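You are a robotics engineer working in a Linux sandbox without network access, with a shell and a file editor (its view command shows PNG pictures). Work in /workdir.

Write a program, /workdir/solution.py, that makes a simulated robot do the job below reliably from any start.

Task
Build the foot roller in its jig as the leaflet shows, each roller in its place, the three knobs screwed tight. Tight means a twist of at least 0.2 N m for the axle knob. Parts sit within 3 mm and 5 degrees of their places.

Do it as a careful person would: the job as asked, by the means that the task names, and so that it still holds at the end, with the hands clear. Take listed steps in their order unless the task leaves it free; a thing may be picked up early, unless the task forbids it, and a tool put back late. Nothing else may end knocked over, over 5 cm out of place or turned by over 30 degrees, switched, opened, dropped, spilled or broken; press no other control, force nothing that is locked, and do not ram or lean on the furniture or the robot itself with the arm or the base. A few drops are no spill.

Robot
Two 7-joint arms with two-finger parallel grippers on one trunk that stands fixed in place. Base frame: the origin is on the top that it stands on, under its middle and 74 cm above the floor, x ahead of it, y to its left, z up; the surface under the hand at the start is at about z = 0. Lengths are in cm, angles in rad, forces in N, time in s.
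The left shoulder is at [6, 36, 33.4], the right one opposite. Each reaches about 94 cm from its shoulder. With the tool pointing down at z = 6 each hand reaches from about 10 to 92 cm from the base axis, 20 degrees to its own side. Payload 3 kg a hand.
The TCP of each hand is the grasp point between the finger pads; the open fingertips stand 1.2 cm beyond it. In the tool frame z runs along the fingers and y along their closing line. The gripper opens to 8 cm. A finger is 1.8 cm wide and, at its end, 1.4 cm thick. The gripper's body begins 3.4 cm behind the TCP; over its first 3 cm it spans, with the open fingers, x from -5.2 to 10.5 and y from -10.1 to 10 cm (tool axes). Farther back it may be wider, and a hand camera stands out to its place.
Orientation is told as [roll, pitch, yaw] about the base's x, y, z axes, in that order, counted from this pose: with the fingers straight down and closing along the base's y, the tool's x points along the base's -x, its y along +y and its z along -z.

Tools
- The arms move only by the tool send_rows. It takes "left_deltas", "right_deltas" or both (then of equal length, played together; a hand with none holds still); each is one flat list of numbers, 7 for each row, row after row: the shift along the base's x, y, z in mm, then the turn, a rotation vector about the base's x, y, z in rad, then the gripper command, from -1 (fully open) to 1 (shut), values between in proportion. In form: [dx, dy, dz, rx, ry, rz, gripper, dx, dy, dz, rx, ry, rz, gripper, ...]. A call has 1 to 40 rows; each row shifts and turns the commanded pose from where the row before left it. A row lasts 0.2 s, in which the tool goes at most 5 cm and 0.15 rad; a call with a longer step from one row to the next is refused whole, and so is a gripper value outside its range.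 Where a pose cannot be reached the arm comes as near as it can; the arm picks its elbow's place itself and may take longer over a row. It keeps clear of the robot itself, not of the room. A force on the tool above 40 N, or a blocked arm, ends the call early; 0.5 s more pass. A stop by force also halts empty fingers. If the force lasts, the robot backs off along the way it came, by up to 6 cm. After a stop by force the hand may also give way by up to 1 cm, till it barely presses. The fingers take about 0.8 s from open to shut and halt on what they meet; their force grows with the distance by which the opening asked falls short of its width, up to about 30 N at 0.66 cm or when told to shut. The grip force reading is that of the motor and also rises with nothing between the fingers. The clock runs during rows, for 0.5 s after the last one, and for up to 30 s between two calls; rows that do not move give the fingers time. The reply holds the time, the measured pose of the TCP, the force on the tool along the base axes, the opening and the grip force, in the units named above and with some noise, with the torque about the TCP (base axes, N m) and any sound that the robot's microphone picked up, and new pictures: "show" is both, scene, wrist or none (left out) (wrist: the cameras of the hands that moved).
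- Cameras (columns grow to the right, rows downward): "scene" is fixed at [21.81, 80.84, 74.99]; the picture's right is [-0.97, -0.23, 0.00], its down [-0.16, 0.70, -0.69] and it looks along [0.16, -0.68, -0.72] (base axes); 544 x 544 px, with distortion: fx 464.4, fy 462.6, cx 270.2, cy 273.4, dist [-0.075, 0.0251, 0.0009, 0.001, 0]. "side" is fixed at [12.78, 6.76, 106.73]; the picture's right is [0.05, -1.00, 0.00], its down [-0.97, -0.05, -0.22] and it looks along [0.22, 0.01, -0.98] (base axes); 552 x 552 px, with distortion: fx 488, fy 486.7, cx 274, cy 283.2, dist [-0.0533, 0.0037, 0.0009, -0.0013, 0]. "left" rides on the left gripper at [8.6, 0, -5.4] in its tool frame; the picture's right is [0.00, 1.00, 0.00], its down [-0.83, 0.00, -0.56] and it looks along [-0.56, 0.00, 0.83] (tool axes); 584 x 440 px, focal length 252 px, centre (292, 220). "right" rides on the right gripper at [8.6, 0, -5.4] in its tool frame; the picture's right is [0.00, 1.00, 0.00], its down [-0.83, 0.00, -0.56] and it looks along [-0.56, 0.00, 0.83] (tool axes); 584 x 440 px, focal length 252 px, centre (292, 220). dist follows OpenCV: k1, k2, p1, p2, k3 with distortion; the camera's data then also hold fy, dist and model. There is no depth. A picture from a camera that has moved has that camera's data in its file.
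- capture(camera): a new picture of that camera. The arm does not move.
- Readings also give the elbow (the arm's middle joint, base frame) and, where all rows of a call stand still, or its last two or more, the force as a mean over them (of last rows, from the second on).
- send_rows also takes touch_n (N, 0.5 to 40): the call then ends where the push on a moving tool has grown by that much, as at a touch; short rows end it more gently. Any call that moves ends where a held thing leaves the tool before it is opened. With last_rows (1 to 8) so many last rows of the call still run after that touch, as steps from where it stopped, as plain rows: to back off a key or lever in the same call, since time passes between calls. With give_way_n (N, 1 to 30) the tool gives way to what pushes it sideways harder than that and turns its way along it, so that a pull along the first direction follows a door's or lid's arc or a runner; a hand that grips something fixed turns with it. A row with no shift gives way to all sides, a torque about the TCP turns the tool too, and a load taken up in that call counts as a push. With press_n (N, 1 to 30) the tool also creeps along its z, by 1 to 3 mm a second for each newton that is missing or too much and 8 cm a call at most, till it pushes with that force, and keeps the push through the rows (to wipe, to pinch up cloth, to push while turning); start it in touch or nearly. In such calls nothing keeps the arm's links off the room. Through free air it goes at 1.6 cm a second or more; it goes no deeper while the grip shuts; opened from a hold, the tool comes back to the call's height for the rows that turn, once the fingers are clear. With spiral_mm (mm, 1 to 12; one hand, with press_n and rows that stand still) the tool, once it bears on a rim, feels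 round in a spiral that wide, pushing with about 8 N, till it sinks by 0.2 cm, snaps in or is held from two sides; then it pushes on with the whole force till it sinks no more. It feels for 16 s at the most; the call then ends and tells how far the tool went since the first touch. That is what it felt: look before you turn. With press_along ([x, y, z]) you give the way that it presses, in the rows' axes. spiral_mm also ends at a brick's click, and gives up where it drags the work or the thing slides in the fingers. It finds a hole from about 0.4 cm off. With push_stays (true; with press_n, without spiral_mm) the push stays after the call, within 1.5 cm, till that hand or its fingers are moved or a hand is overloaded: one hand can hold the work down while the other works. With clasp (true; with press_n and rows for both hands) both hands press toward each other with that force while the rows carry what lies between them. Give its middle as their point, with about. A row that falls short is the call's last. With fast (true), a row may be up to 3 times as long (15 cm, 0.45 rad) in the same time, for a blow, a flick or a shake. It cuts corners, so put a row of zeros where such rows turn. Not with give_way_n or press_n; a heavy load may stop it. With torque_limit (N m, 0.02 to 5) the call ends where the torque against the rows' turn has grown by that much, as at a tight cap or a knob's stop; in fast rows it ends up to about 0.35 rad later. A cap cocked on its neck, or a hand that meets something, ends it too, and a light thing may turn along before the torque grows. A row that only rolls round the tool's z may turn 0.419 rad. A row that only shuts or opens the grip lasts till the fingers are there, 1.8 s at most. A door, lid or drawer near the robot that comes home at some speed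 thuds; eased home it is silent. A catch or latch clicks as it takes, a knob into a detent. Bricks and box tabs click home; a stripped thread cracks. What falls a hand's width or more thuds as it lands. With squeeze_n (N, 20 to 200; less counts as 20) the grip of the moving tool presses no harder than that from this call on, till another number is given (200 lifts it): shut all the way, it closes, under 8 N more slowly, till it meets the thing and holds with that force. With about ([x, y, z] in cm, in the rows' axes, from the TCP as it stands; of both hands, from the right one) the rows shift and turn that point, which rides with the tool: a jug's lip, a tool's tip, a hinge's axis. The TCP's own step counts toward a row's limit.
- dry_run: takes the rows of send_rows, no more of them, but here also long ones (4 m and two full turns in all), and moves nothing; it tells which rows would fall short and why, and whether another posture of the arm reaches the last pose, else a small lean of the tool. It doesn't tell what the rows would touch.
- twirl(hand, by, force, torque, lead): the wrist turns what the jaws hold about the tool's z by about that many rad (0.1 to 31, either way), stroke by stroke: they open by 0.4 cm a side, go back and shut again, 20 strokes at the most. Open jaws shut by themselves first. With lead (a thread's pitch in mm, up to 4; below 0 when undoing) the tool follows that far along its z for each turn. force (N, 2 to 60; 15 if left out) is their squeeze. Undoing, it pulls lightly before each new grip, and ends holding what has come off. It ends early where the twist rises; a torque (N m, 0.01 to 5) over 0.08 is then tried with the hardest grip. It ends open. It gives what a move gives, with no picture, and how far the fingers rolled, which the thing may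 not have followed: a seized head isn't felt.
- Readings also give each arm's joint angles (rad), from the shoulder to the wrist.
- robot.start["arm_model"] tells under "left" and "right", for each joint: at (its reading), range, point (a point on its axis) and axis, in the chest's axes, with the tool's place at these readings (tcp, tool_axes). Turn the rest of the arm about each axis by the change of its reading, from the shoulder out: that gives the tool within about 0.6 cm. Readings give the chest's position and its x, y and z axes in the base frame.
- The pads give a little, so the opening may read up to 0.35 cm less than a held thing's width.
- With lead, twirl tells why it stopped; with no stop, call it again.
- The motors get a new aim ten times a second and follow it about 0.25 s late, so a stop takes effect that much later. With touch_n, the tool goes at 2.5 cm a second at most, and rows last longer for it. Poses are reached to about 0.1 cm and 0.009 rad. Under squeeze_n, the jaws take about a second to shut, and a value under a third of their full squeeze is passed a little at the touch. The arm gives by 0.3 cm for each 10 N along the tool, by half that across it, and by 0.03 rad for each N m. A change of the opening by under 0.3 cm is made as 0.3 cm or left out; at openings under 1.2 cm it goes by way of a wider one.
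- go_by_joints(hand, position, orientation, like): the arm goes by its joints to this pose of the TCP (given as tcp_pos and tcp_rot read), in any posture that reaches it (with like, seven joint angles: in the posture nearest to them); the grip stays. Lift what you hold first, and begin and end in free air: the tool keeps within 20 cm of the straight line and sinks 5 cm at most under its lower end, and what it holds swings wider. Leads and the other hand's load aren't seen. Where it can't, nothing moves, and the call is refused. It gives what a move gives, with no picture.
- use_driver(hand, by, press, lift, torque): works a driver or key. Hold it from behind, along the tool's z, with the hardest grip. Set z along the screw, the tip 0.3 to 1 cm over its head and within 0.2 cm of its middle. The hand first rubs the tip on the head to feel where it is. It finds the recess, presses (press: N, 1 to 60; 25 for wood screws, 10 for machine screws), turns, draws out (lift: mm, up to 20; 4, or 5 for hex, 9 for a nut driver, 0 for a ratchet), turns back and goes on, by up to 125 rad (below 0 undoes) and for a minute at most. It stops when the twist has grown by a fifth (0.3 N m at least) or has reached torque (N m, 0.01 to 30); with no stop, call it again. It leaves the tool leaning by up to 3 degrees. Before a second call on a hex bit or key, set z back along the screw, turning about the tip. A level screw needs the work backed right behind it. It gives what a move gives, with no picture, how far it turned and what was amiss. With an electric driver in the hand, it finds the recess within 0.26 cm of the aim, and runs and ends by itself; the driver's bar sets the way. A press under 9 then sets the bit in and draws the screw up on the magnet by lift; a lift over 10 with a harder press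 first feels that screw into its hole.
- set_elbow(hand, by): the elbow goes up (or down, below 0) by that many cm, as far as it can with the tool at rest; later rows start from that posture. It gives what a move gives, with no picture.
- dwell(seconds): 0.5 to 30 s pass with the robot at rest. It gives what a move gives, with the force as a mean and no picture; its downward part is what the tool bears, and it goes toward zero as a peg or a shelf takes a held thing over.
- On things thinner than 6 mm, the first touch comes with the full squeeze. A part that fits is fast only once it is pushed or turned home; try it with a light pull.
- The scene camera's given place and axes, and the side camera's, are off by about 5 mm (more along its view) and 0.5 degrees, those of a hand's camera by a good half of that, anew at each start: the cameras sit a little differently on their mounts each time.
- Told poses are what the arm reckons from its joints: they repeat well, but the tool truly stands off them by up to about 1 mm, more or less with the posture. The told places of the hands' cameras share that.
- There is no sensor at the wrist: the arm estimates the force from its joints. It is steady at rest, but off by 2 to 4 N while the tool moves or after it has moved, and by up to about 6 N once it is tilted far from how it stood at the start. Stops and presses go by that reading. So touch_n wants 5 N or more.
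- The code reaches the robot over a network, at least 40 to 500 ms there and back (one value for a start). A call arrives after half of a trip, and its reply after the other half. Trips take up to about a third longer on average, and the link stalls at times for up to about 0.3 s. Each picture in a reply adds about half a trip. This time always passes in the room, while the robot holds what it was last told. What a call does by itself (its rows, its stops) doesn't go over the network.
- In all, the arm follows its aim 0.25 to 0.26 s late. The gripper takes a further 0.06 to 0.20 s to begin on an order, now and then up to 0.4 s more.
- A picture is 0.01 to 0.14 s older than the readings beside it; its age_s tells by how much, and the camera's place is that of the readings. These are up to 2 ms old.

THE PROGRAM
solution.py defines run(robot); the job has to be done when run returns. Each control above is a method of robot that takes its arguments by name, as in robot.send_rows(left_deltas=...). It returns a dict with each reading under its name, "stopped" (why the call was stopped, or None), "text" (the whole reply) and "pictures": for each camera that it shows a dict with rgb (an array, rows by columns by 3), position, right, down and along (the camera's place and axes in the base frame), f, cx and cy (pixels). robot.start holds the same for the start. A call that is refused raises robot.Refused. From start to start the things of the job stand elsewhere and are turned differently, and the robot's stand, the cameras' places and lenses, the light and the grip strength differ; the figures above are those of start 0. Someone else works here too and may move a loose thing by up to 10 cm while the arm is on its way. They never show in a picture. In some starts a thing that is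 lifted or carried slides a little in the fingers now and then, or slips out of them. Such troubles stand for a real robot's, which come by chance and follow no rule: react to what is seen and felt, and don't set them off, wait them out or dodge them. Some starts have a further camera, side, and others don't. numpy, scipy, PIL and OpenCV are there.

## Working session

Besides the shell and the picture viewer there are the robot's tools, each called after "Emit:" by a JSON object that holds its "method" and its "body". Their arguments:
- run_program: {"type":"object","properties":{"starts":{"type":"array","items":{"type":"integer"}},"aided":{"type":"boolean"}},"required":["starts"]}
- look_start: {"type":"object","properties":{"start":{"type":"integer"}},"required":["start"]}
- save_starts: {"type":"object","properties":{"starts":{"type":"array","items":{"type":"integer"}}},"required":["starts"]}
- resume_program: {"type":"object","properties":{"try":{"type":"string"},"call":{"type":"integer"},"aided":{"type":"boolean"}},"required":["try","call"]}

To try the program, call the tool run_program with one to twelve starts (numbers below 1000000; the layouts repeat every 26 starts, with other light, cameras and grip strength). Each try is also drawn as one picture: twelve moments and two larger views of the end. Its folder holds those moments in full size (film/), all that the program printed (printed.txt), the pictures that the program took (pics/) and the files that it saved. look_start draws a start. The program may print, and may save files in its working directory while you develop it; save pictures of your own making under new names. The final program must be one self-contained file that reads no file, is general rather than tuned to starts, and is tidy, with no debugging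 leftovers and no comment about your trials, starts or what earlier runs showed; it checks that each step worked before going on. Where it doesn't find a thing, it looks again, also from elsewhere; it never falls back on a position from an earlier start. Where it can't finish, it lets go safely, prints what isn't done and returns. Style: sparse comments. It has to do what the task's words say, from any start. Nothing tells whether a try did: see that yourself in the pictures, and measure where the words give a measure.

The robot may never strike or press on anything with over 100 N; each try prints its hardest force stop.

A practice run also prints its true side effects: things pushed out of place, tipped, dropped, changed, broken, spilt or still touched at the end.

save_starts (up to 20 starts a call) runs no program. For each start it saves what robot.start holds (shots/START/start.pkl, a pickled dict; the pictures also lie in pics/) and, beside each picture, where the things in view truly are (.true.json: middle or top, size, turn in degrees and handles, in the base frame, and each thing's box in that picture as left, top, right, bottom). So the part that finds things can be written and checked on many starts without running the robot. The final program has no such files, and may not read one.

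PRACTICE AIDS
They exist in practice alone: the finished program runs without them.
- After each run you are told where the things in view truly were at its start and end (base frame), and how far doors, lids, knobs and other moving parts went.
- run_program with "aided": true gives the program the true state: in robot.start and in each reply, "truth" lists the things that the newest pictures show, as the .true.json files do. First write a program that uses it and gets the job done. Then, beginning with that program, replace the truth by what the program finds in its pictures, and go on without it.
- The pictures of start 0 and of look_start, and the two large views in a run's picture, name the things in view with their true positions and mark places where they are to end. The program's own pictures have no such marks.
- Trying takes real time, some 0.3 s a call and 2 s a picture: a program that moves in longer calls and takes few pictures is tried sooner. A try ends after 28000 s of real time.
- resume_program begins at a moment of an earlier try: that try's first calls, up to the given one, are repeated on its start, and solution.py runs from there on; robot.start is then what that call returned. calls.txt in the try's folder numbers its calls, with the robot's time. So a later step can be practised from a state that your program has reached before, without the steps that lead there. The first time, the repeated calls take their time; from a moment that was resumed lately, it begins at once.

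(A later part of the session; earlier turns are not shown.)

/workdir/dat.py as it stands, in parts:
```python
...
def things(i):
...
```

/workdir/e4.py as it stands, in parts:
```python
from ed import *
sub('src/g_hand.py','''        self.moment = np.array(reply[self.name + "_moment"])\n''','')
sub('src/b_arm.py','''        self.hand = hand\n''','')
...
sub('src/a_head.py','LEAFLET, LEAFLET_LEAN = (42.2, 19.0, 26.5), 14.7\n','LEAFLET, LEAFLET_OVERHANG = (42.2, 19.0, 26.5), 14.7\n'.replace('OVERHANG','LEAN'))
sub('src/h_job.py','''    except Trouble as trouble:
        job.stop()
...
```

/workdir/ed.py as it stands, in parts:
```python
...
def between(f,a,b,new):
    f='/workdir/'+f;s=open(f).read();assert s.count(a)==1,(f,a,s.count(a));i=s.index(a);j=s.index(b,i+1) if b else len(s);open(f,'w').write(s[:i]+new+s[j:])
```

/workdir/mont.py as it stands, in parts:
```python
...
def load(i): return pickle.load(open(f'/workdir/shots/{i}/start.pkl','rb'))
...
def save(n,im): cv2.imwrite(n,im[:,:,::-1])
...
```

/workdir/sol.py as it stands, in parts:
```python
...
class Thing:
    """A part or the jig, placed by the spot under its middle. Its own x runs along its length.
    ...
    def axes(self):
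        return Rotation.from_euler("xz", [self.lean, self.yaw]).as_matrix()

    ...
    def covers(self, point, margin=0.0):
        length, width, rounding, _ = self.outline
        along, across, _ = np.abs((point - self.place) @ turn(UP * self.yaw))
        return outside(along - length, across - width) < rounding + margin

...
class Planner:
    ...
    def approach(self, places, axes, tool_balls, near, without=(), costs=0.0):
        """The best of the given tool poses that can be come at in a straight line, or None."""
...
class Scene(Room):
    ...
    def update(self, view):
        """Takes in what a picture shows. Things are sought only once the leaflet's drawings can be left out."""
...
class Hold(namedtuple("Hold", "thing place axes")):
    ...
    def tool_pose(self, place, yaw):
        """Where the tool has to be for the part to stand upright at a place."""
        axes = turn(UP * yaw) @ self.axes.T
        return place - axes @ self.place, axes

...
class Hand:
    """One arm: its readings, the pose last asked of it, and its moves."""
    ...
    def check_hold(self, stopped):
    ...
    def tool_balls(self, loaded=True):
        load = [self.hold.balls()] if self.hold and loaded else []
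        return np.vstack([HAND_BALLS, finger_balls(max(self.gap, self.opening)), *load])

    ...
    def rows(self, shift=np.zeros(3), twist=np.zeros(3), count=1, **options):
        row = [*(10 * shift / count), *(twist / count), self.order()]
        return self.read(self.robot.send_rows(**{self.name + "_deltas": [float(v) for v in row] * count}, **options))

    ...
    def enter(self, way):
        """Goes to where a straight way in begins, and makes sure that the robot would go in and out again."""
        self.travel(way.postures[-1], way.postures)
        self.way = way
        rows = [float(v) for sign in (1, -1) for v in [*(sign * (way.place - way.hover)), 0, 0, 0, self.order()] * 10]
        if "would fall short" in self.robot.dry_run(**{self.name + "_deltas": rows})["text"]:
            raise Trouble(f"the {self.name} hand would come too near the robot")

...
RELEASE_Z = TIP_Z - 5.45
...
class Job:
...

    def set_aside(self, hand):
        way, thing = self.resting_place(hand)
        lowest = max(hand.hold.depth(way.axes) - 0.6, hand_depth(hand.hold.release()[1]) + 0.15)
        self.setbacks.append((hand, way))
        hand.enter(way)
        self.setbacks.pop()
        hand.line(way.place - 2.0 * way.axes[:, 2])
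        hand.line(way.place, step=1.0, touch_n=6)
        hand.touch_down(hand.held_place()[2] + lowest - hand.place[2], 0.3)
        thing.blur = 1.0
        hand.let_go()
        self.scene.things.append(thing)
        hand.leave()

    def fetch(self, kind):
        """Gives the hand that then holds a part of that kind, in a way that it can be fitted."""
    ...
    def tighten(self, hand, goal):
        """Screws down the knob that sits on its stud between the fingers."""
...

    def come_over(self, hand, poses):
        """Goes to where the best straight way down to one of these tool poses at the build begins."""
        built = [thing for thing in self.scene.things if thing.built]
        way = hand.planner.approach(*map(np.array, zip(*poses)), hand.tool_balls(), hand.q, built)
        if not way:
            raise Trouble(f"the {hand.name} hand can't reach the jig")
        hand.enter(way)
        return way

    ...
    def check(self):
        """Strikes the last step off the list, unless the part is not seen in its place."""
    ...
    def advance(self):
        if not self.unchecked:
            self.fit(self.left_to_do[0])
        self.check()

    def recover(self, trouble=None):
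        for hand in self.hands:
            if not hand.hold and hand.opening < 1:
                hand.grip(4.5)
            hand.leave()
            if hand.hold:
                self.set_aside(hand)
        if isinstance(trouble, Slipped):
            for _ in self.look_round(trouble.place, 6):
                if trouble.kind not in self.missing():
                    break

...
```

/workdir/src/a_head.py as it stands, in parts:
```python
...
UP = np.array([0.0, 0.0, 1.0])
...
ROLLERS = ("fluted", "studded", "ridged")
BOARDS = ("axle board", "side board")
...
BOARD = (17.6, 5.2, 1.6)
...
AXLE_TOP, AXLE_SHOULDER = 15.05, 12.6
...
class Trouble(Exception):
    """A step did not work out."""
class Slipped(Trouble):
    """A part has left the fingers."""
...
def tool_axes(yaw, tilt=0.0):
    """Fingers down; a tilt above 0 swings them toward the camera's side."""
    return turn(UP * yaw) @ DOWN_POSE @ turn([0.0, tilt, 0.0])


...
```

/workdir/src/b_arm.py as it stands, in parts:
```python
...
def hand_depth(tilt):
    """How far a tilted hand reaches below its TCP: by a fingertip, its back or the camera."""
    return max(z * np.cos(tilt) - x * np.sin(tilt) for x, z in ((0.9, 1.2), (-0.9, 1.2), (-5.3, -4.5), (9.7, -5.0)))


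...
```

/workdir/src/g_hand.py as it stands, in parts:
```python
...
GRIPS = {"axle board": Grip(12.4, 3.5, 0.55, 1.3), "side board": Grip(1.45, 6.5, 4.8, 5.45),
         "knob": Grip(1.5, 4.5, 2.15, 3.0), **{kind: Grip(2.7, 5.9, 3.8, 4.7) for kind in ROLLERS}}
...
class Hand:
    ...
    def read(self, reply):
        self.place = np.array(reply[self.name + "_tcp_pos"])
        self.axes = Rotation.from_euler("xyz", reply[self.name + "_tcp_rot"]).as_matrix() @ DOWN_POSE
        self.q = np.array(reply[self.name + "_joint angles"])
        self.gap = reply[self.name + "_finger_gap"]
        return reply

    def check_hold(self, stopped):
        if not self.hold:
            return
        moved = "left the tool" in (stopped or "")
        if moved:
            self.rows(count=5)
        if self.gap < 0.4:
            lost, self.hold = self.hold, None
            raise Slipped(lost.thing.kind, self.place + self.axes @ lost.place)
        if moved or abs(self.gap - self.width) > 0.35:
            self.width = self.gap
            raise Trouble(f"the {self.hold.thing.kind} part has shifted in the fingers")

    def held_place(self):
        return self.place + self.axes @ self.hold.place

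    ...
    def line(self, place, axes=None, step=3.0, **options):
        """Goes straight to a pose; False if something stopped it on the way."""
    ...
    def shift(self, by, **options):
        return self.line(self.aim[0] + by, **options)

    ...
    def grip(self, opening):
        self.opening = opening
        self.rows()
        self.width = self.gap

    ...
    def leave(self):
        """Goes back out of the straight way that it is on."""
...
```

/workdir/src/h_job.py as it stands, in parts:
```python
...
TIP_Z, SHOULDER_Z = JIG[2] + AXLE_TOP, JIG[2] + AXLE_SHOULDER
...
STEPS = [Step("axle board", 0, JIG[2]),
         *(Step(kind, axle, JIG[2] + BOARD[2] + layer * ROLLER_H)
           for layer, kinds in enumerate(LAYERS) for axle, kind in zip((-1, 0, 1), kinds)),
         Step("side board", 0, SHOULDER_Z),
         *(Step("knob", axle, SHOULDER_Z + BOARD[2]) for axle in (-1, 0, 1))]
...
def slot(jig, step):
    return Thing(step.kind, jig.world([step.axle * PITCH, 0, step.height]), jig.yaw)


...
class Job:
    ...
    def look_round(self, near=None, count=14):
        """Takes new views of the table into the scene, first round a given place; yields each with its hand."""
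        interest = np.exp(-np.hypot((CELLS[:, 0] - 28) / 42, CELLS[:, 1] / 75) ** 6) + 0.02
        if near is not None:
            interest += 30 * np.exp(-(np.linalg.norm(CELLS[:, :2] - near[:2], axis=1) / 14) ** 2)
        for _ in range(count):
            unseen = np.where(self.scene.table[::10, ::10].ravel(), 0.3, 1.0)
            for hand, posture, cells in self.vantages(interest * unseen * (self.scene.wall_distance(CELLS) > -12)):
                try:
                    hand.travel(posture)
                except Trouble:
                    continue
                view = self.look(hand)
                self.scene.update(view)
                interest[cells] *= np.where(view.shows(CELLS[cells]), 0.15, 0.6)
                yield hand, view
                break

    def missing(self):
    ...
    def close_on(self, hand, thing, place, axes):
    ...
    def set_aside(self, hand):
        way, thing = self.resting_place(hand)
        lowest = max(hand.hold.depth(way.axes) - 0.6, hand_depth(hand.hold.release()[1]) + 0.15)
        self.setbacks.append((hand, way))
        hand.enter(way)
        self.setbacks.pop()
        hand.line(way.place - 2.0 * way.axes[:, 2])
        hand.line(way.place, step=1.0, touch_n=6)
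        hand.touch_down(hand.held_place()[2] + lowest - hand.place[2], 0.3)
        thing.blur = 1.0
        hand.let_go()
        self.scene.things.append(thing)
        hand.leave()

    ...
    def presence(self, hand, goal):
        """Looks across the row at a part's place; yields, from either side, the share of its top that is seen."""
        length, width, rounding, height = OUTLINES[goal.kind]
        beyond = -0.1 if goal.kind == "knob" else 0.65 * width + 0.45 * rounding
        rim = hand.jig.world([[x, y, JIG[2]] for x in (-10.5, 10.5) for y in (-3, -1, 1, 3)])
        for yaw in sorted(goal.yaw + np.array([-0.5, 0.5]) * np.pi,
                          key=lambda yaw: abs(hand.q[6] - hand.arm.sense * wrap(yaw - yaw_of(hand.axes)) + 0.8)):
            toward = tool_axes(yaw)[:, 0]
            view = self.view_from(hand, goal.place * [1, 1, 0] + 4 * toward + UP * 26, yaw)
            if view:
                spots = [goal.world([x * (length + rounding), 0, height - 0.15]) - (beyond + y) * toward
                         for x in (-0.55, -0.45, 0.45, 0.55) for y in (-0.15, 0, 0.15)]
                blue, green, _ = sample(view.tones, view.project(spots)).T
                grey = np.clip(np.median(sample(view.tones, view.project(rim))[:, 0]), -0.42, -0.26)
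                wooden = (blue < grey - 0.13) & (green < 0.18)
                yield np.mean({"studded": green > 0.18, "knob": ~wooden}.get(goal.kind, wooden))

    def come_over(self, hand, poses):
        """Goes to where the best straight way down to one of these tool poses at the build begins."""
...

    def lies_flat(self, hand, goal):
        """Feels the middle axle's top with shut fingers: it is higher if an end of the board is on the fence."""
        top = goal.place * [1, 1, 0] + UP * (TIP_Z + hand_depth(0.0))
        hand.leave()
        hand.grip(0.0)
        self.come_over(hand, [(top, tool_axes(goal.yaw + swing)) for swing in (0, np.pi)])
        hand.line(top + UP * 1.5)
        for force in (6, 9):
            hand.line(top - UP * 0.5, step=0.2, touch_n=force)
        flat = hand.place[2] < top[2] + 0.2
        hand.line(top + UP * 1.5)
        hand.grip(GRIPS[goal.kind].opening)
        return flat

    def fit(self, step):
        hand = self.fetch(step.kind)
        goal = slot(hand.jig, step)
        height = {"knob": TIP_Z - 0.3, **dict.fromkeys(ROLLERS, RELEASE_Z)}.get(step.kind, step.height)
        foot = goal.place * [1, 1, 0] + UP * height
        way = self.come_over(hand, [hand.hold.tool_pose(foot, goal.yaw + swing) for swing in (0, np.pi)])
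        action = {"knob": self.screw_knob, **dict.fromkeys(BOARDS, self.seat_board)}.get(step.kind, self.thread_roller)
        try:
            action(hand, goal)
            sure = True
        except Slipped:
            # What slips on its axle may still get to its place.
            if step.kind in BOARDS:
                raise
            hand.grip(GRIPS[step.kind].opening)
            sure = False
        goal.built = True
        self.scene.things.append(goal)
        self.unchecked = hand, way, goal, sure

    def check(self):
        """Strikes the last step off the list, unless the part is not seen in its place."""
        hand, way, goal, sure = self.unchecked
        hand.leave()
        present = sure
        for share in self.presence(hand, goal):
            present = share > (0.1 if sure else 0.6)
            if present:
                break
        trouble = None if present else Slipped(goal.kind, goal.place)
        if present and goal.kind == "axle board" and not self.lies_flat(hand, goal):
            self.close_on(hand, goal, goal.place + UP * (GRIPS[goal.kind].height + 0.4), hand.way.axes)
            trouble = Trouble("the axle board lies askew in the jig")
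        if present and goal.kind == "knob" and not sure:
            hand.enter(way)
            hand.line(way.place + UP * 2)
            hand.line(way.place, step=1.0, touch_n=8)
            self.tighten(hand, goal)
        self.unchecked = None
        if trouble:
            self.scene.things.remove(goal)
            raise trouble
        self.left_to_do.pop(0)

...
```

View /tmp/m1.png

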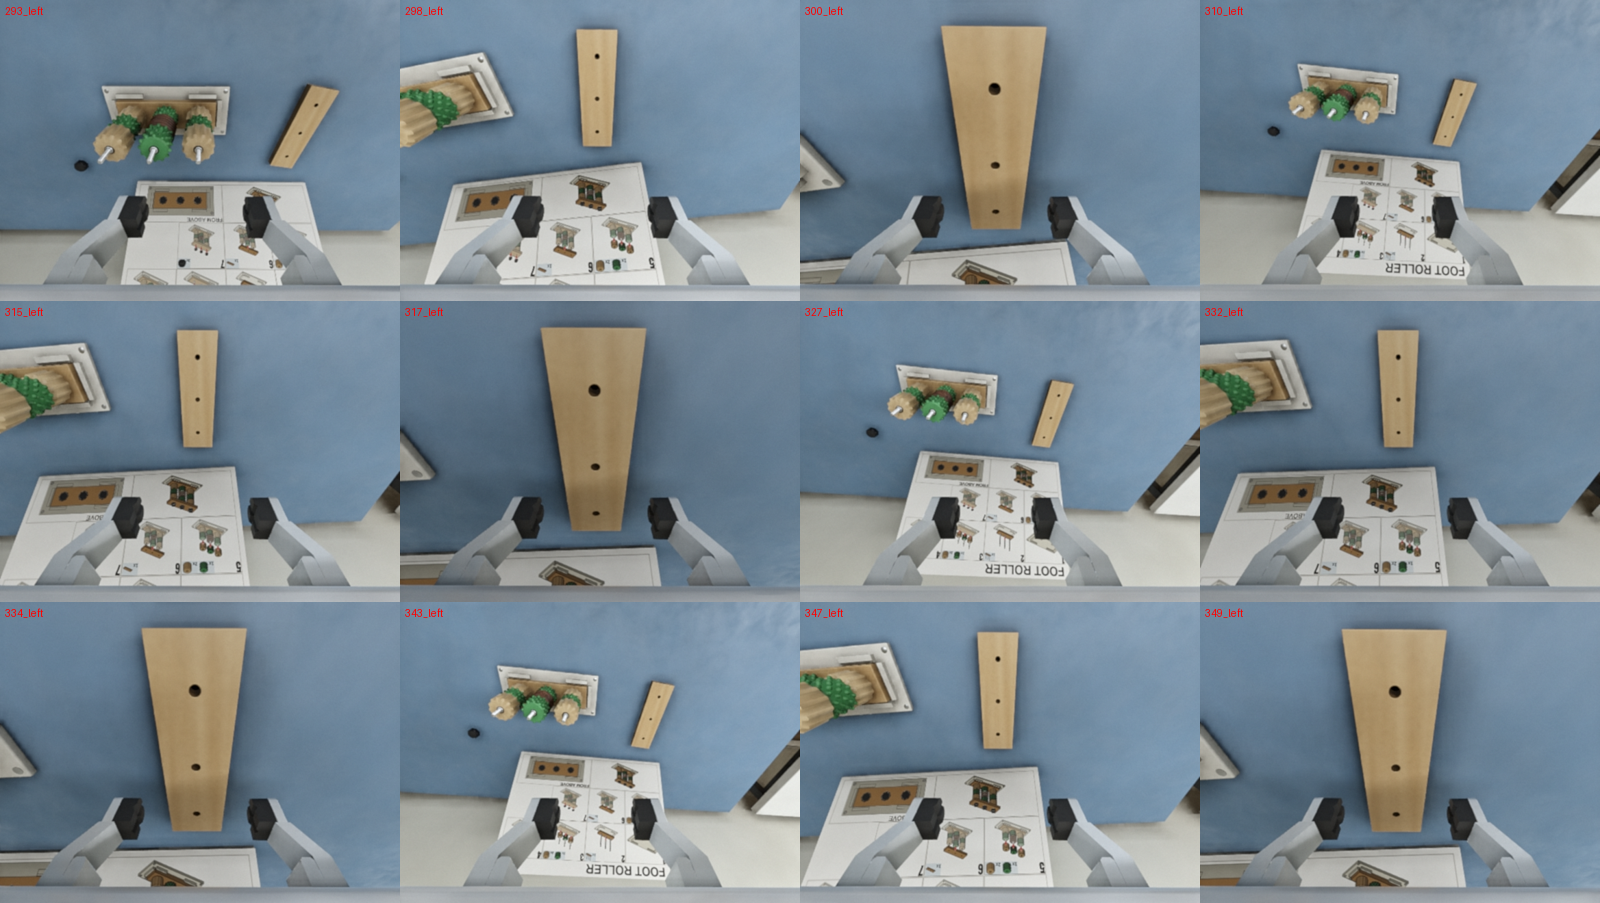

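```bash
cd /workdir && cat ed.py && python3 - <<'E'
import re
def sub(f,a,b):
    s=open(f).read(); assert s.count(a)==1,(f,a,s.count(a)); open(f,'w').write(s.replace(a,b))
g,h='src/g_hand.py','src/h_job.py'
sub(g,'''        if self.gap < 0.4:
            lost,''','''        # Fingers that have lost a part over the build may close on an axle.
        if self.gap < (0.4 if self.hold.thing.kind == "axle board" else 1.25):
            lost,''')
sub(h,'''        hand.line(way.place - 2.0 * way.axes[:, 2])
        hand.line(way.place, step=1.0, touch_n=6)
''','''        if hand.line(way.place - 2.0 * way.axes[:, 2], step=1.0, touch_n=15):
            hand.line(way.place, step=1.0, touch_n=6)
''')
sub(h,'''                yield np.mean({"studded": green > 0.18, "knob": ~wooden}.get(goal.kind, wooden))
''','''                looks = {"studded": green > 0.18, "knob": ~wooden, "axle board": wooden | (green > 0.18)}
                yield np.mean(looks.get(goal.kind, wooden))
''')
s=open(h).read()
a=s.index('    def lies_flat('); b=s.index('    def fit(self')
s=s[:a]+'''    def settle(self, hand, goal):
        """Feels for the middle axle's top with shut fingers, and grips a board again that lies too high there."""
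        top = goal.place * [1, 1, 0] + UP * (TIP_Z + hand_depth(0.0))
        hand.leave()
        hand.grip(0.0)
        self.come_over(hand, [(top, tool_axes(goal.yaw + swing)) for swing in (0, np.pi)])
        if hand.line(top + UP * 1.5, step=1.0, touch_n=10):
            for force in (6, 9):
                hand.line(top - UP * 0.5, step=0.2, touch_n=force)
        felt = hand.place[2] - hand_depth(0.0)
        hand.shift(UP * 1.5)
        hand.grip(GRIPS[goal.kind].opening)
        if felt < TIP_Z + 0.2:
            return None
        foot = goal.place * [1, 1, 0] + UP * (felt - (AXLE_TOP if goal.kind == "axle board" else BOARD[2]))
        self.close_on(hand, Thing(goal.kind, foot, goal.yaw), foot + UP * GRIPS[goal.kind].height, hand.way.axes)
        return Trouble(f"the {goal.kind} is not down in its place")

'''+s[b:]
open(h,'w').write(s)
sub(h,'''        except Slipped:
            # What slips on its axle may still get to its place.
            if step.kind in BOARDS:
                raise
            hand.grip(GRIPS[step.kind].opening)
''','''        except Trouble:
            # What slips over the axles may still get to its place, and so may a roller that is far down one.
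            threaded = step.kind in ROLLERS and hand.hold and hand.held_place()[2] < SHOULDER_Z - 0.5
            if step.kind == "axle board" or (hand.hold and not threaded):
                raise
            hand.hold = None
            hand.grip(GRIPS[step.kind].opening)
''')
sub(h,'''        trouble = None if present else Slipped(goal.kind, goal.place)
        if present and goal.kind == "axle board" and not self.lies_flat(hand, goal):
            self.close_on(hand, goal, goal.place + UP * (GRIPS[goal.kind].height + 0.4), hand.way.axes)
            trouble = Trouble("the axle board lies askew in the jig")
        if present and goal.kind == "knob" and not sure:
''','''        trouble = None
        if not present:
            trouble = Slipped(goal.kind, goal.place)
            if goal.kind != "axle board" and max(self.presence(hand, slot(hand.jig, STEPS[0])), default=1) < 0.3:
                self.left_to_do = list(STEPS)
                raise RuntimeError("the axle board is no longer in the jig")
        elif goal.kind == "axle board" or (goal.kind == "side board" and not sure):
            trouble = self.regrip_if_askew(hand, goal)
        elif goal.kind == "knob" and not sure:
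''')
sub(h,'def settle(self','def regrip_if_askew(self')
E
sh mk.sh; sed -n '/def regrip_if_askew/,/def advance/p' src/h_job.py; grep -n "Spy\|def run" dev.py; ls *.py | tr '\n' ' '
```

```text
def sub(f,a,b):
    f='/workdir/'+f;s=open(f).read();assert s.count(a)==1,(f,a,s.count(a));open(f,'w').write(s.replace(a,b))
def between(f,a,b,new):
    f='/workdir/'+f;s=open(f).read();assert s.count(a)==1,(f,a,s.count(a));i=s.index(a);j=s.index(b,i+1) if b else len(s);open(f,'w').write(s[:i]+new+s[j:])
    def regrip_if_askew(self, hand, goal):
        """Feels for the middle axle's top with shut fingers, and grips a board again that lies too high there."""
        top = goal.place * [1, 1, 0] + UP * (TIP_Z + hand_depth(0.0))
        hand.leave()
        hand.grip(0.0)
        self.come_over(hand, [(top, tool_axes(goal.yaw + swing)) for swing in (0, np.pi)])
        if hand.line(top + UP * 1.5, step=1.0, touch_n=10):
            for force in (6, 9):
                hand.line(top - UP * 0.5, step=0.2, touch_n=force)
        felt = hand.place[2] - hand_depth(0.0)
        hand.shift(UP * 1.5)
        hand.grip(GRIPS[goal.kind].opening)
        if felt < TIP_Z + 0.2:
            return None
        foot = goal.place * [1, 1, 0] + UP * (felt - (AXLE_TOP if goal.kind == "axle board" else BOARD[2]))
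        self.close_on(hand, Thing(goal.kind, foot, goal.yaw), foot + UP * GRIPS[goal.kind].height, hand.way.axes)
        return Trouble(f"the {goal.kind} is not down in its place")

    def fit(self, step):
        hand = self.fetch(step.kind)
        goal = slot(hand.jig, step)
        height = {"knob": TIP_Z - 0.3, **dict.fromkeys(ROLLERS, RELEASE_Z)}.get(step.kind, step.height)
        foot = goal.place * [1, 1, 0] + UP * height
        way = self.come_over(hand, [hand.hold.tool_pose(foot, goal.yaw + swing) for swing in (0, np.pi)])
        action = {"knob": self.screw_knob, **dict.fromkeys(BOARDS, self.seat_board)}.get(step.kind, self.thread_roller)
        try:
            action(hand, goal)
            sure = True
        except Trouble:
            # What slips over the axles may still get to its place, and so may a roller that is far down one.
            threaded = step.kind in ROLLERS and hand.hold and hand.held_place()[2] < SHOULDER_Z - 0.5
            if step.kind == "axle board" or (hand.hold and not threaded):
                raise
            hand.hold = None
            hand.grip(GRIPS[step.kind].opening)
            sure = False
        goal.built = True
        self.scene.things.append(goal)
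        self.unchecked = hand, way, goal, sure

    def check(self):
        """Strikes the last step off the list, unless the part is not seen in its place."""
        hand, way, goal, sure = self.unchecked
        hand.leave()
        present = sure
        for share in self.presence(hand, goal):
            present = share > (0.1 if sure else 0.6)
            if present:
                break
        trouble = None
        if not present:
            trouble = Slipped(goal.kind, goal.place)
            if goal.kind != "axle board" and max(self.presence(hand, slot(hand.jig, STEPS[0])), default=1) < 0.3:
                self.left_to_do = list(STEPS)
                raise RuntimeError("the axle board is no longer in the jig")
        elif goal.kind == "axle board" or (goal.kind == "side board" and not sure):
            trouble = self.regrip_if_askew(hand, goal)
        elif goal.kind == "knob" and not sure:
            hand.enter(way)
            hand.line(way.place + UP * 2)
            hand.line(way.place, step=1.0, touch_n=8)
            self.tighten(hand, goal)
        self.unchecked = None
        if trouble:
            self.scene.things.remove(goal)
            raise trouble
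        self.left_to_do.pop(0)

    def advance(self):
6:class Spy:
83:def run(robot):
84:    sys.stdout=open('out.txt','w',1);spy=Spy(robot)
base.py cl.py dat.py dev.py dev_plain.py e1.py e14.py e2.py e20.py e21.py e22.py e23.py e24.py e25.py e26.py e3.py e4.py e5.py ed.py exp1.py exp2.py exp3.py exp4.py kin0.py lay.py mont.py probe.py rl.py rp.py sol.py sol_035.py solution.py st.py t1.py t10.py t11.py t12.py t13.py t14.py t15.py t16.py t17.py t18.py t19.py t2.py t20.py t21.py t22.py t23.py t24.py t25.py t26.py t27.py t28.py t29.py t3.py t30.py t31.py t32.py t33.py t34.py t35.py t36.py t37.py t38.py t39.py t4.py t40.py t41.py t42.py t43.py t44.py t45.py t46.py t47.py t48.py t49.py t5.py t50.py t51.py t52.py t53.py t54.py t55.py t56.py t57.py t58.py t59.py t6.py t60.py t61.py t62.py t63.py t64.py t65.py t66.py t67.py t68.py t69.py t7.py t70.py t71.py t72.py t73.py t74.py t8.py t8b.py t9.py vis0.py 
```

```bash
cd /workdir && python3 - <<'E'
import pickle,glob,numpy as np
out=[]
for f in sorted(glob.glob('runs/03[34]_*/calls.pkl')):
    try: C=pickle.load(open(f,'rb'))
    except Exception as e: print(f,e); continue
    for i,(n,name,tag,k,r,aims) in enumerate(C):
        if name=='send_rows' and k.get('touch_n')==9:
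            h='left' if 'left_deltas' in k else 'right'
            if r[h+'_finger_gap']<0.3 and r[h+'_tcp_pos'][2]>15: out.append(round(r[h+'_tcp_pos'][2]-17.05,2))
print(sorted(out))
E
```

```text
[-0.02, 0.0, 0.0, 0.01, 0.02, 0.02, 0.02, 0.03, 0.03, 0.03, 0.04, 0.04, 0.04, 0.05, 0.05, 0.05, 0.05, 0.05, 0.05, 0.06, 0.06, 0.06, 0.07, 0.09]
```

```bash
cd /workdir && python3 - <<'E'
from ed import *
h='src/h_job.py'
between(h,'    def come_over(self','    def check(self','''    def way_to_build(self, hand, poses):
        """The best straight way down to one of these tool poses at the build."""
        built = [thing for thing in self.scene.things if thing.built]
        way = hand.planner.approach(*map(np.array, zip(*poses)), hand.tool_balls(), hand.q, built)
        if not way:
            raise Trouble(f"the {hand.name} hand can't reach the jig")
        return way

    def feel_board(self, hand, goal):
        """Feels for the middle axle's top with shut fingers; gives what is amiss. A board that lies high is gripped."""
        top = goal.place * [1, 1, 0] + UP * (TIP_Z + hand_depth(0.0))
        hand.leave()
        hand.grip(0.0)
        hand.enter(self.way_to_build(hand, [(top, tool_axes(goal.yaw + swing)) for swing in (0, np.pi)]))
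        if hand.line(top + UP * 1.5, step=1.0, touch_n=10):
            for force in (6, 9):
                hand.line(top - UP * 0.5, step=0.2, touch_n=force)
        felt = hand.place[2] - hand_depth(0.0)
        hand.shift(UP * 1.5)
        hand.grip(GRIPS[goal.kind].opening)
        if felt < TIP_Z + 0.2:
            return Slipped(goal.kind, goal.place) if felt < TIP_Z - 0.35 else None
        foot = goal.place * [1, 1, 0] + UP * (felt - (AXLE_TOP if goal.kind == "axle board" else BOARD[2]))
        self.close_on(hand, Thing(goal.kind, foot, goal.yaw), foot + UP * GRIPS[goal.kind].height, hand.way.axes)
        return Trouble(f"the {goal.kind} is not down in its place")

    def fit(self, step):
        hand = self.fetch(step.kind)
        goal = slot(hand.jig, step)
        height = {"knob": TIP_Z - 0.3, **dict.fromkeys(ROLLERS, RELEASE_Z)}.get(step.kind, step.height)
        foot = goal.place * [1, 1, 0] + UP * height
        way = self.way_to_build(hand, [hand.hold.tool_pose(foot, goal.yaw + swing) for swing in (0, np.pi)])
        action = {"knob": self.screw_knob, **dict.fromkeys(BOARDS, self.seat_board)}.get(step.kind, self.thread_roller)
        try:
            hand.enter(way)
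            action(hand, goal)
            sure = True
        except Trouble as trouble:
            # What slips right over its place may still get there, and so may a roller that is far down its axle.
            lost = isinstance(trouble, Slipped)
            place = trouble.place if lost else hand.held_place()
            threaded = step.kind in ROLLERS and place[2] < SHOULDER_Z - 0.5
            if not (goal.covers(place) and (lost or threaded)):
                raise
            hand.hold, sure = None, False
            hand.grip(GRIPS[step.kind].opening)
        goal.built = True
        self.scene.things.append(goal)
        self.unchecked = hand, way, goal, sure

''')
sub(h,'self.regrip_if_askew(','self.feel_board(')
E
sh mk.sh; awk 'length>120' sol.py; wc -l sol.py
cat > inject.py <<'E'

# ---- test harness: drop or shift parts at chosen moments of the build
PLAN={}
def _drop(hand,R,why):
    print(f'  #{R.n} INJECT',why,hand.held_place())
    keep=hand.opening
    hand.opening=min(8,hand.gap+1.0);hand.rows();hand.rows(count=2);hand.opening=keep;hand.rows()
    hand.check_hold('the held thing left the tool')
_td=Hand.touch_down
def _td2(self,height,step):
    R=self.robot;job=R.job
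    idx=len(STEPS)-len(job.left_to_do)
    if self.hold and R.tag in('thread_roller','seat_board','screw_knob') and PLAN.get(idx):
        mode=PLAN[idx].pop(0)
        if mode=='on':
            _td(self,max(height,self.held_place()[2]-(5.0 if self.hold.thing.kind in ROLLERS else 1.6)),step);_drop(self,R,mode)
        if mode=='above': _drop(self,R,mode)
        if mode=='aside':
            self.shift(0.3*self.axes[:,0]);_td(self,self.held_place()[2]-0.55,step);_drop(self,R,mode)
        if mode=='shifted':
            _td(self,11.2,step);print('  INJECT shifted');raise Trouble('the part has shifted in the fingers')
    return _td(self,height,step)
Hand.touch_down=_td2
_run2=run
def run(robot):
    k=int(round(robot.start['right_tcp_pos'][0]*100+robot.start['left_tcp_pos'][1]*100))
    PLAN.update(PLANS[MODE if MODE is not None else k%len(PLANS)])
    _run2(robot)
PLANS=[{0:['above'],1:['on'],2:['shifted'],3:['above'],5:['on'],8:['on'],10:['on'],11:['above']},
       {0:['aside'],1:['above'],4:['on'],7:['shifted'],9:['on'],10:['aside','above']}]
MODE=None
E
cat sol.py dev.py inject.py > solution.py; sed -i 's/^MODE=None/MODE=0/' solution.py; python -c "import solution"; cat lg.sh
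```

```text
1756 sol.py
f=/workdir/runs/$1_start$2/out.txt
echo "== $2"; sed -e 's/stopped in row [0-9]* ([a-z]* hand): the force on the tool changed.*/touch/' -e 's/[a-z]* joints allow a turn about the tool.s z of: \[[^]]*\]//' -e 's/ cpu[0-9]*//' -e 's/ F\[[^]]*\]//' -e 's/send_rows //' $f | cut -c1-${3:-200}
```

Emit:
{"method": "run_program", "body": {"starts": [1023,1016]}}

```text
start 1023: the program ran to its end; ended at 1117 s after 679 calls; force stops 0; side effects: none; picture: runs/046_start1023/film.png
truly, at the start (base frame, cm): axle board middle [18.0, 6.2, 7.5], turned 5.0 degrees; side board middle [44.8, -0.2, 0.8], turned 134.0 degrees; fluted roller middle [38.7, -60.3, 1.8], turned -98.0 degrees; studded roller middle [24.9, -18.9, 1.8], turned -129.0 degrees; fluted roller middle [25.3, -64.6, 1.8], turned -96.0 degrees; studded roller middle [53.3, -58.5, 1.8], turned 70.0 degrees; ridged roller middle [25.1, -42.5, 1.8], turned 131.0 degrees; studded roller middle [48.1, -48.0, 1.8], turned 149.0 degrees; fluted roller middle [2.5, -49.7, 1.8], turned 74.0 degrees; studded roller middle [49.8, -25.7, 1.8], turned -56.0 degrees; fluted roller middle [39.0, -42.3, 1.8], turned -120.0 degrees; axle knob middle [18.5, -46.4, 0.9], turned -157.0 degrees; axle knob middle [26.2, -50.6, 0.9], turned -163.0 degrees; axle knob middle [36.6, -51.5, 0.9], turned -173.0 degrees; foot roller leaflet middle [65.5, -30.9, 13.3], turned -87.0 degrees
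truly, at the end (base frame, cm): axle board middle [37.5, -24.0, 8.3], turned -90.0 degrees; side board middle [44.8, -0.2, 0.8], turned 134.0 degrees; fluted roller middle [37.5, -18.1, 4.2], turned 92.0 degrees; studded roller middle [37.4, -29.8, 7.8], turned 135.0 degrees; fluted roller middle [37.5, -18.2, 7.8], turned -112.0 degrees; studded roller middle [37.5, -18.3, 11.4], turned -110.0 degrees; ridged roller middle [37.5, -24.0, 7.8], turned 114.0 degrees; studded roller middle [37.5, -24.0, 4.2], turned 118.0 degrees; fluted roller middle [37.5, -29.9, 11.4], turned -48.0 degrees; studded roller middle [37.5, -24.0, 11.4], turned -13.0 degrees; fluted roller middle [37.5, -29.8, 4.2], turned -88.0 degrees; axle knob middle [18.5, -46.4, 0.9], turned -157.0 degrees; axle knob middle [26.2, -50.6, 0.9], turned -163.0 degrees; axle knob middle [36.6, -51.5, 0.9], turned -173.0 degrees

start 1016: the program ran to its end; ended at 1066 s after 657 calls; force stops 0; side effects: none; picture: runs/046_start1016/film.png
truly, at the start (base frame, cm): axle board middle [23.3, 18.2, 7.5], turned -150.0 degrees; side board middle [41.4, 31.8, 0.8], turned -10.0 degrees; fluted roller middle [33.9, -14.0, 1.8], turned 118.0 degrees; studded roller middle [16.2, -13.3, 1.8], turned 83.0 degrees; fluted roller middle [22.9, -32.8, 1.8], turned 57.0 degrees; studded roller middle [49.8, 12.6, 1.8], turned 129.0 degrees; ridged roller middle [25.8, -9.3, 1.8], turned -120.0 degrees; studded roller middle [47.6, -1.5, 1.8], turned 174.0 degrees; fluted roller middle [32.2, -23.1, 1.8], turned -53.0 degrees; studded roller middle [27.7, 0.3, 1.8], turned -114.0 degrees; fluted roller middle [47.4, -27.3, 1.8], turned -157.0 degrees; axle knob middle [18.0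, 5.7, 0.9], turned 63.0 degrees; axle knob middle [50.7, -15.7, 0.9], turned -124.0 degrees; axle knob middle [5.0, -19.0, 0.9], turned -121.0 degrees; foot roller leaflet middle [65.6, 17.3, 13.3], turned -90.0 degrees
truly, at the end (base frame, cm): axle board middle [37.5, 6.1, 8.3], turned -90.0 degrees; side board middle [37.5, 6.0, 14.2], turned -90.0 degrees; fluted roller middle [37.5, 0.3, 4.2], turned 105.0 degrees; studded roller middle [37.4, 6.1, 11.4], turned -127.0 degrees; fluted roller middle [37.4, 11.8, 11.4], turned 131.0 degrees; studded roller middle [37.5, 6.1, 4.2], turned 9.0 degrees; ridged roller middle [37.4, 6.0, 7.8], turned 15.0 degrees; studded roller middle [37.5, 0.2, 7.8], turned 54.0 degrees; fluted roller middle [37.5, 0.2, 11.4], turned -81.0 degrees; studded roller middle [37.4, 11.8, 7.8], turned 156.0 degrees; fluted roller middle [37.4, 11.8, 4.2], turned 118.0 degrees; axle knob middle [37.5, 0.3, 15.8], turned 116.0 degrees; axle knob middle [39.6, 4.9, 15.8], turned 106.0 degrees; axle knob middle [23.9, 8.0, 0.9], turned -73.0 degrees; foot roller leaflet middle [65.6, 17.3, 13.3], turned -90.0 degrees
```

```bash
cd /workdir; for s in 1023 1016; do sh lg.sh 046 $s 170 | grep -E "==|INJECT|Trying|Stopped|END| fit |left the tool|recover|twirl|built" | cut -c1-330 | uniq | head -70; done
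```

```text
== 1023
#44 t78 pic16 fit axle board,0,0.8
  #61 INJECT above [ 37.48 -24.08   2.38]
Trying again: the axle board part has shifted in the fingers.
#65 t106 pic19 recover the axle board part has shifted in the fingers
#75 t122 pic19 fit axle board,0,0.8
#104 t159 pic23 fit fluted,-1,2.4
  #121 INJECT on [ 37.54 -29.73  14.29]
#129 t189 pic26 fit studded,0,2.4
  INJECT shifted
#148 t214 pic29 fit fluted,1,2.4
  #163 INJECT above [ 37.44 -18.3   16.89]
Trying again: the fluted part slipped out of the fingers.
#180 t264 pic35 recover the fluted part slipped out of the fingers
#193 t285 pic41 fit fluted,1,2.4
#213 t316 pic44 fit studded,-1,6.0
  #226 {} [ 25.01 -18.9   12.04] gap 0.0 stopped in row 4 (left hand): the held thing left the tool; the commanded pose is now the 
Trying again: the studded part slipped out of the fingers.
#227 t336 pic46 recover the studded part slipped out of the fingers
#234 t347 pic47 fit studded,-1,6.0
#256 t382 pic50 fit ridged,0,6.0
  #274 {'touch_n': 15} [30.45 10.5  11.72] gap 0.55 stopped in row 7 (right hand): the held thing left the tool; the commanded pose is now the
Trying again: the ridged part slipped out of the fingers.
#275 t420 pic52 recover the ridged part slipped out of the fingers
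#281 t429 pic53 fit ridged,0,6.0
  #298 INJECT on [ 37.49 -23.98  11.83]
#306 t465 pic56 fit studded,1,6.0
#326 t495 pic59 fit fluted,-1,9.6
  #338 {} [  6.45 -56.45   7.15] gap 0.55 stopped in row 4 (right hand): the held thing left the tool; the commanded pose is now the
Trying again: the fluted part slipped out of the fingers.
#339 t514 pic61 recover the fluted part slipped out of the fingers
#353 t538 pic67 fit fluted,-1,9.6
#419 t651 pic77 fit studded,0,9.6
  #434 INJECT on [ 37.54 -23.99  11.89]
#442 t680 pic80 fit fluted,1,9.6
Trying again: no fluted part is in reach.
#476 t749 pic94 recover no fluted part is in reach
#476 t749 pic94 fit fluted,1,9.6
Trying again: no fluted part is in reach.
#512 t816 pic108 recover no fluted part is in reach
#512 t816 pic108 fit fluted,1,9.6
Trying again: no fluted part is in reach.
#546 t880 pic122 recover no fluted part is in reach
#546 t880 pic122 fit fluted,1,9.6
Trying again: no fluted part is in reach.
#580 t941 pic136 recover no fluted part is in reach
#580 t941 pic136 fit fluted,1,9.6
Trying again: no fluted part is in reach.
#613 t1000 pic150 recover no fluted part is in reach
#613 t1000 pic150 fit fluted,1,9.6
Trying again: no fluted part is in reach.
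#647 t1060 pic164 recover no fluted part is in reach
#647 t1060 pic164 fit fluted,1,9.6
Stopped: no fluted part is in reach. Not fitted: fluted, side board, knob, knob, knob
#679 t1117 pic178 recover
END 679 1117.0 169.666056106 low shares [('flu', 0.0), ('flu', 0.0)]
== 1016
#31 t49 pic13 fit axle board,0,0.8
  #48 INJECT above [37.62  5.91  2.42]
Trying again: the axle board part has shifted in the fingers.
#52 t78 pic16 recover the axle board part has shifted in the fingers
#62 t93 pic16 fit axle board,0,0.8
  #73 {} [ 53.95 -43.91   8.99] gap 0.0 stopped in row 3 (right hand): the held thing left the tool; the commanded pose is now the
Trying again: the axle board part slipped out of the fingers.
#74 t104 pic18 recover the axle board part slipped out of the fingers
#77 t108 pic19 fit axle board,0,0.8
#107 t147 pic23 fit fluted,-1,2.4
  #123 INJECT on [37.57  0.26 11.82]
#131 t177 pic26 fit studded,0,2.4
  INJECT shifted
#151 t205 pic29 fit fluted,1,2.4
  #166 INJECT above [37.57 11.68 16.86]
#174 t235 pic32 fit studded,-1,6.0
#194 t266 pic35 fit ridged,0,6.0
  #210 INJECT on [37.51  6.01 11.88]
#218 t296 pic38 fit studded,1,6.0
#238 t322 pic41 fit fluted,-1,9.6
#265 t353 pic47 fit studded,0,9.6
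  #281 INJECT on [37.49  5.99 11.86]
#289 t386 pic50 fit fluted,1,9.6
#310 t415 pic53 fit side board,0,13.4
  #327 INJECT on [37.55  5.99 14.94]
#343 t458 pic57 fit knob,-1,15.0
  #359 INJECT above [37.21  0.19 16.83]
  #372 twirl {'by': 2.3} [37.6   0.25 17.02] gap 4.21 fingers rolled: 2.304 strokes: 2
  #374 twirl {'by': 14.0} [37.61  0.23 17.09] gap 0.0 fingers rolled: 0.0 strokes: 0 stopped: the jaws are shut, and hold nothing
Trying again: the knob part slipped out of the fingers.
#375 t511 pic60 recover the knob part slipped out of the fingers
Trying again: the knob part slipped out of the fingers.
#398 t544 pic70 recover the knob part slipped out of the fingers
#411 t565 pic76 fit knob,-1,15.0
  #434 twirl {'by': 2.3} [37.56  0.25 17.01] gap 4.12 fingers rolled: 2.304 strokes: 2
  #436 twirl {'by': 14.0} [37.46  0.23 16.6 ] gap 4.12 fingers rolled: 13.998 strokes: 6
  #438 twirl {'by': 14.0} [37.49  0.25 16.29] gap 4.18 fingers rolled: 13.998 strokes: 6
  #440 twirl {'by': 14.0} [37.55  0.22 16.42] gap 4.21 fingers rolled: 8.168 strokes: 6 stopped: the twist at the wrist rose to the torque asked for
#443 t765 pic79 fit knob,0,15.0
Trying again: the knob does not go onto its stud.
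#486 t832 pic83 recover the knob does not go onto its stud
#495 t850 pic83 fit knob,0,15.0
Trying again: the knob does not go onto its stud.
#513 t868 pic85 recover the knob does not go onto its stud
#522 t886 pic85 fit knob,0,15.0
Trying again: the knob does not go onto its stud.
#540 t905 pic87 recover the knob does not go onto its stud
#549 t922 pic87 fit knob,0,15.0
Trying again: the knob does not go onto its stud.
#567 t941 pic89 recover the knob does not go onto its stud
#576 t958 pic89 fit knob,0,15.0
Trying again: the knob does not go onto its stud.
#594 t977 pic91 recover the knob does not go onto its stud
#603 t994 pic91 fit knob,0,15.0
Trying again: the knob does not go onto its stud.
#621 t1013 pic93 recover the knob does not go onto its stud
#630 t1030 pic93 fit knob,0,15.0
Stopped: the knob does not go onto its stud. Not fitted: knob, knob
#648 t1049 pic95 recover
END 657 1066.4 63.610276136 low shares [('kno', 0.67), ('kno', 0.0), ('kno', 0.0)]
```

```bash
cd /workdir && python3 -c "
from PIL import Image, ImageDraw
import glob,re
fs=sorted([f for f in glob.glob('runs/046_start1023/pics/*_left.png')+glob.glob('runs/046_start1023/pics/*_right.png') if not '/000_' in f],key=lambda f:int(re.findall(r'/(\d+)_[lr]',f)[0]))
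W,H=400,301
im=Image.new('RGB',(W*3,H))
for i,f in enumerate(fs[31:34]):
    p=Image.open(f).convert('RGB').resize((W,H))
    ImageDraw.Draw(p).text((5,5),f[-14:],fill=(255,0,0))
    im.paste(p,(i*W,0))
im.save('/tmp/m1.png')
"
```

```text
(no output)
```

View /tmp/m1.png

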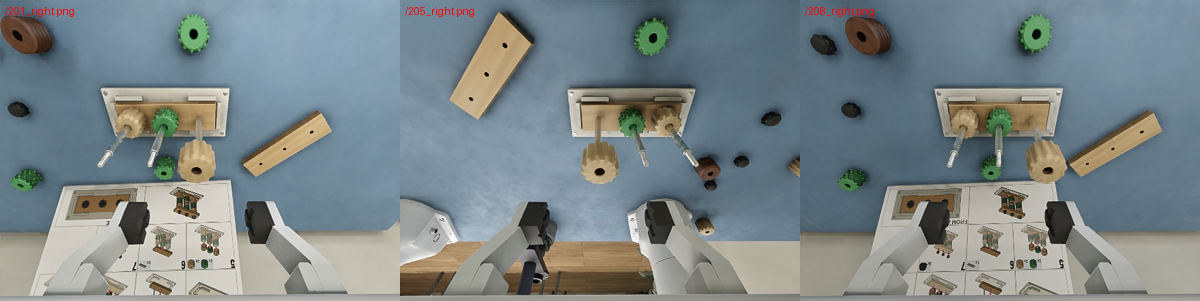

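```bash
cd /workdir && python3 - <<'E'
from ed import *
h='src/h_job.py'
sub(h,'def set_aside(self, hand):','def set_aside(self, hand, **caution):')
sub(h,'way.axes[:, 2], step=1.0, touch_n=15):','way.axes[:, 2], **caution):')
sub(h,'''            if hand.hold:
                self.set_aside(hand)
''','''            if hand.hold:
                self.set_aside(hand, step=1.0, touch_n=15)
''')
sub(h,'''    def feel_board(self''','''    def take_back(self, hand, thing):
        """Grips a part that has stuck above its place; gives that as the trouble."""
        place = thing.place + UP * GRIPS[thing.kind].height
        hand.enter(self.way_to_build(hand, [(place, tool_axes(thing.yaw + swing)) for swing in (0, np.pi)]))
        self.close_on(hand, thing, place, hand.way.axes)
        return Trouble(f"the {thing.kind} part has stuck above its place")

    def feel_board(self''')
sub(h,'''with shut fingers; gives what is amiss. A board that lies high is gripped."""''','''with shut fingers; gives what is amiss with the board, or None."""''')
sub(h,'''        self.close_on(hand, Thing(goal.kind, foot, goal.yaw), foot + UP * GRIPS[goal.kind].height, hand.way.axes)
        return Trouble(f"the {goal.kind} is not down in its place")
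''','''        return self.take_back(hand, Thing(goal.kind, foot, goal.yaw))
''')
between(h,'    def check(self','    def advance(self','''    def inspect(self, hand, way, goal, sure):
        """Gives what is amiss with the part that was fitted last, or None."""
        on_shoulder = Thing(goal.kind, goal.place * [1, 1, 0] + UP * SHOULDER_Z, goal.yaw)
        if goal.kind in ROLLERS and not sure and min(self.presence(hand, on_shoulder), default=0) > 0.6:
            return self.take_back(hand, on_shoulder)
        present = sure
        for share in self.presence(hand, goal):
            present = share > (0.1 if sure else 0.6)
            if present:
                break
        if not present:
            if goal.kind != "axle board" and max(self.presence(hand, slot(hand.jig, STEPS[0])), default=1) < 0.3:
                self.left_to_do = list(STEPS)
                raise RuntimeError("the axle board is no longer in the jig")
            return Slipped(goal.kind, goal.place)
        if goal.kind == "axle board" or (goal.kind == "side board" and not sure):
            return self.feel_board(hand, goal)
        if goal.kind == "knob" and not sure:
            hand.enter(way)
            hand.line(way.place + UP * 2)
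            hand.line(way.place, step=1.0, touch_n=8)
            self.tighten(hand, goal)
        return None

    def check(self):
        """Strikes the last step off the list if the part is in its place."""
        hand, way, goal, sure = self.unchecked
        hand.leave()
        trouble = self.inspect(hand, way, goal, sure)
        self.unchecked = None
        if trouble:
            self.scene.things.remove(goal)
            raise trouble
        self.left_to_do.pop(0)

''')
s=open('inject.py').read()
s=s.replace("""        if mode=='shifted':""","""        if mode=='hang':
            self.shift(0.18*self.axes[:,0]);_td(self,13.9,step);_drop(self,R,mode)
        if mode=='fence':
            self.shift(0.35*self.axes[:,0]);_td(self,self.held_place()[2]-0.55,step)
            print('  INJECT fence');keep=self.opening;self.grip(3.5);self.hold=None;raise Slipped('axle board',self.place*[1,1,0])
        if mode=='letgo':
            print('  INJECT letgo');self.grip(3.5);self.hold=None;raise Slipped('axle board',self.place*[1,1,0])
        if mode=='shifted':""")
s=s[:s.index('PLANS=[')]+'''PLANS=[{0:['fence'],1:['hang'],3:['above'],5:['hang'],7:['above'],8:['hang'],10:['aside']},
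       {0:['letgo'],2:['above'],4:['hang'],6:['above'],9:['hang','on'],10:['above']}]
MODE=None
'''
s=s.replace("k=int(round(robot.start['right_tcp_pos'][0]*100+robot.start['left_tcp_pos'][1]*100))","k=int(round(robot.start['right_tcp_pos'][0]*100+robot.start['left_tcp_pos'][1]*100))")
open('inject.py','w').write(s)
E
sh mk.sh; awk 'length>120' sol.py; cat sol.py dev.py inject.py > solution.py; python -c "import solution"
```

```text
(no output)
```

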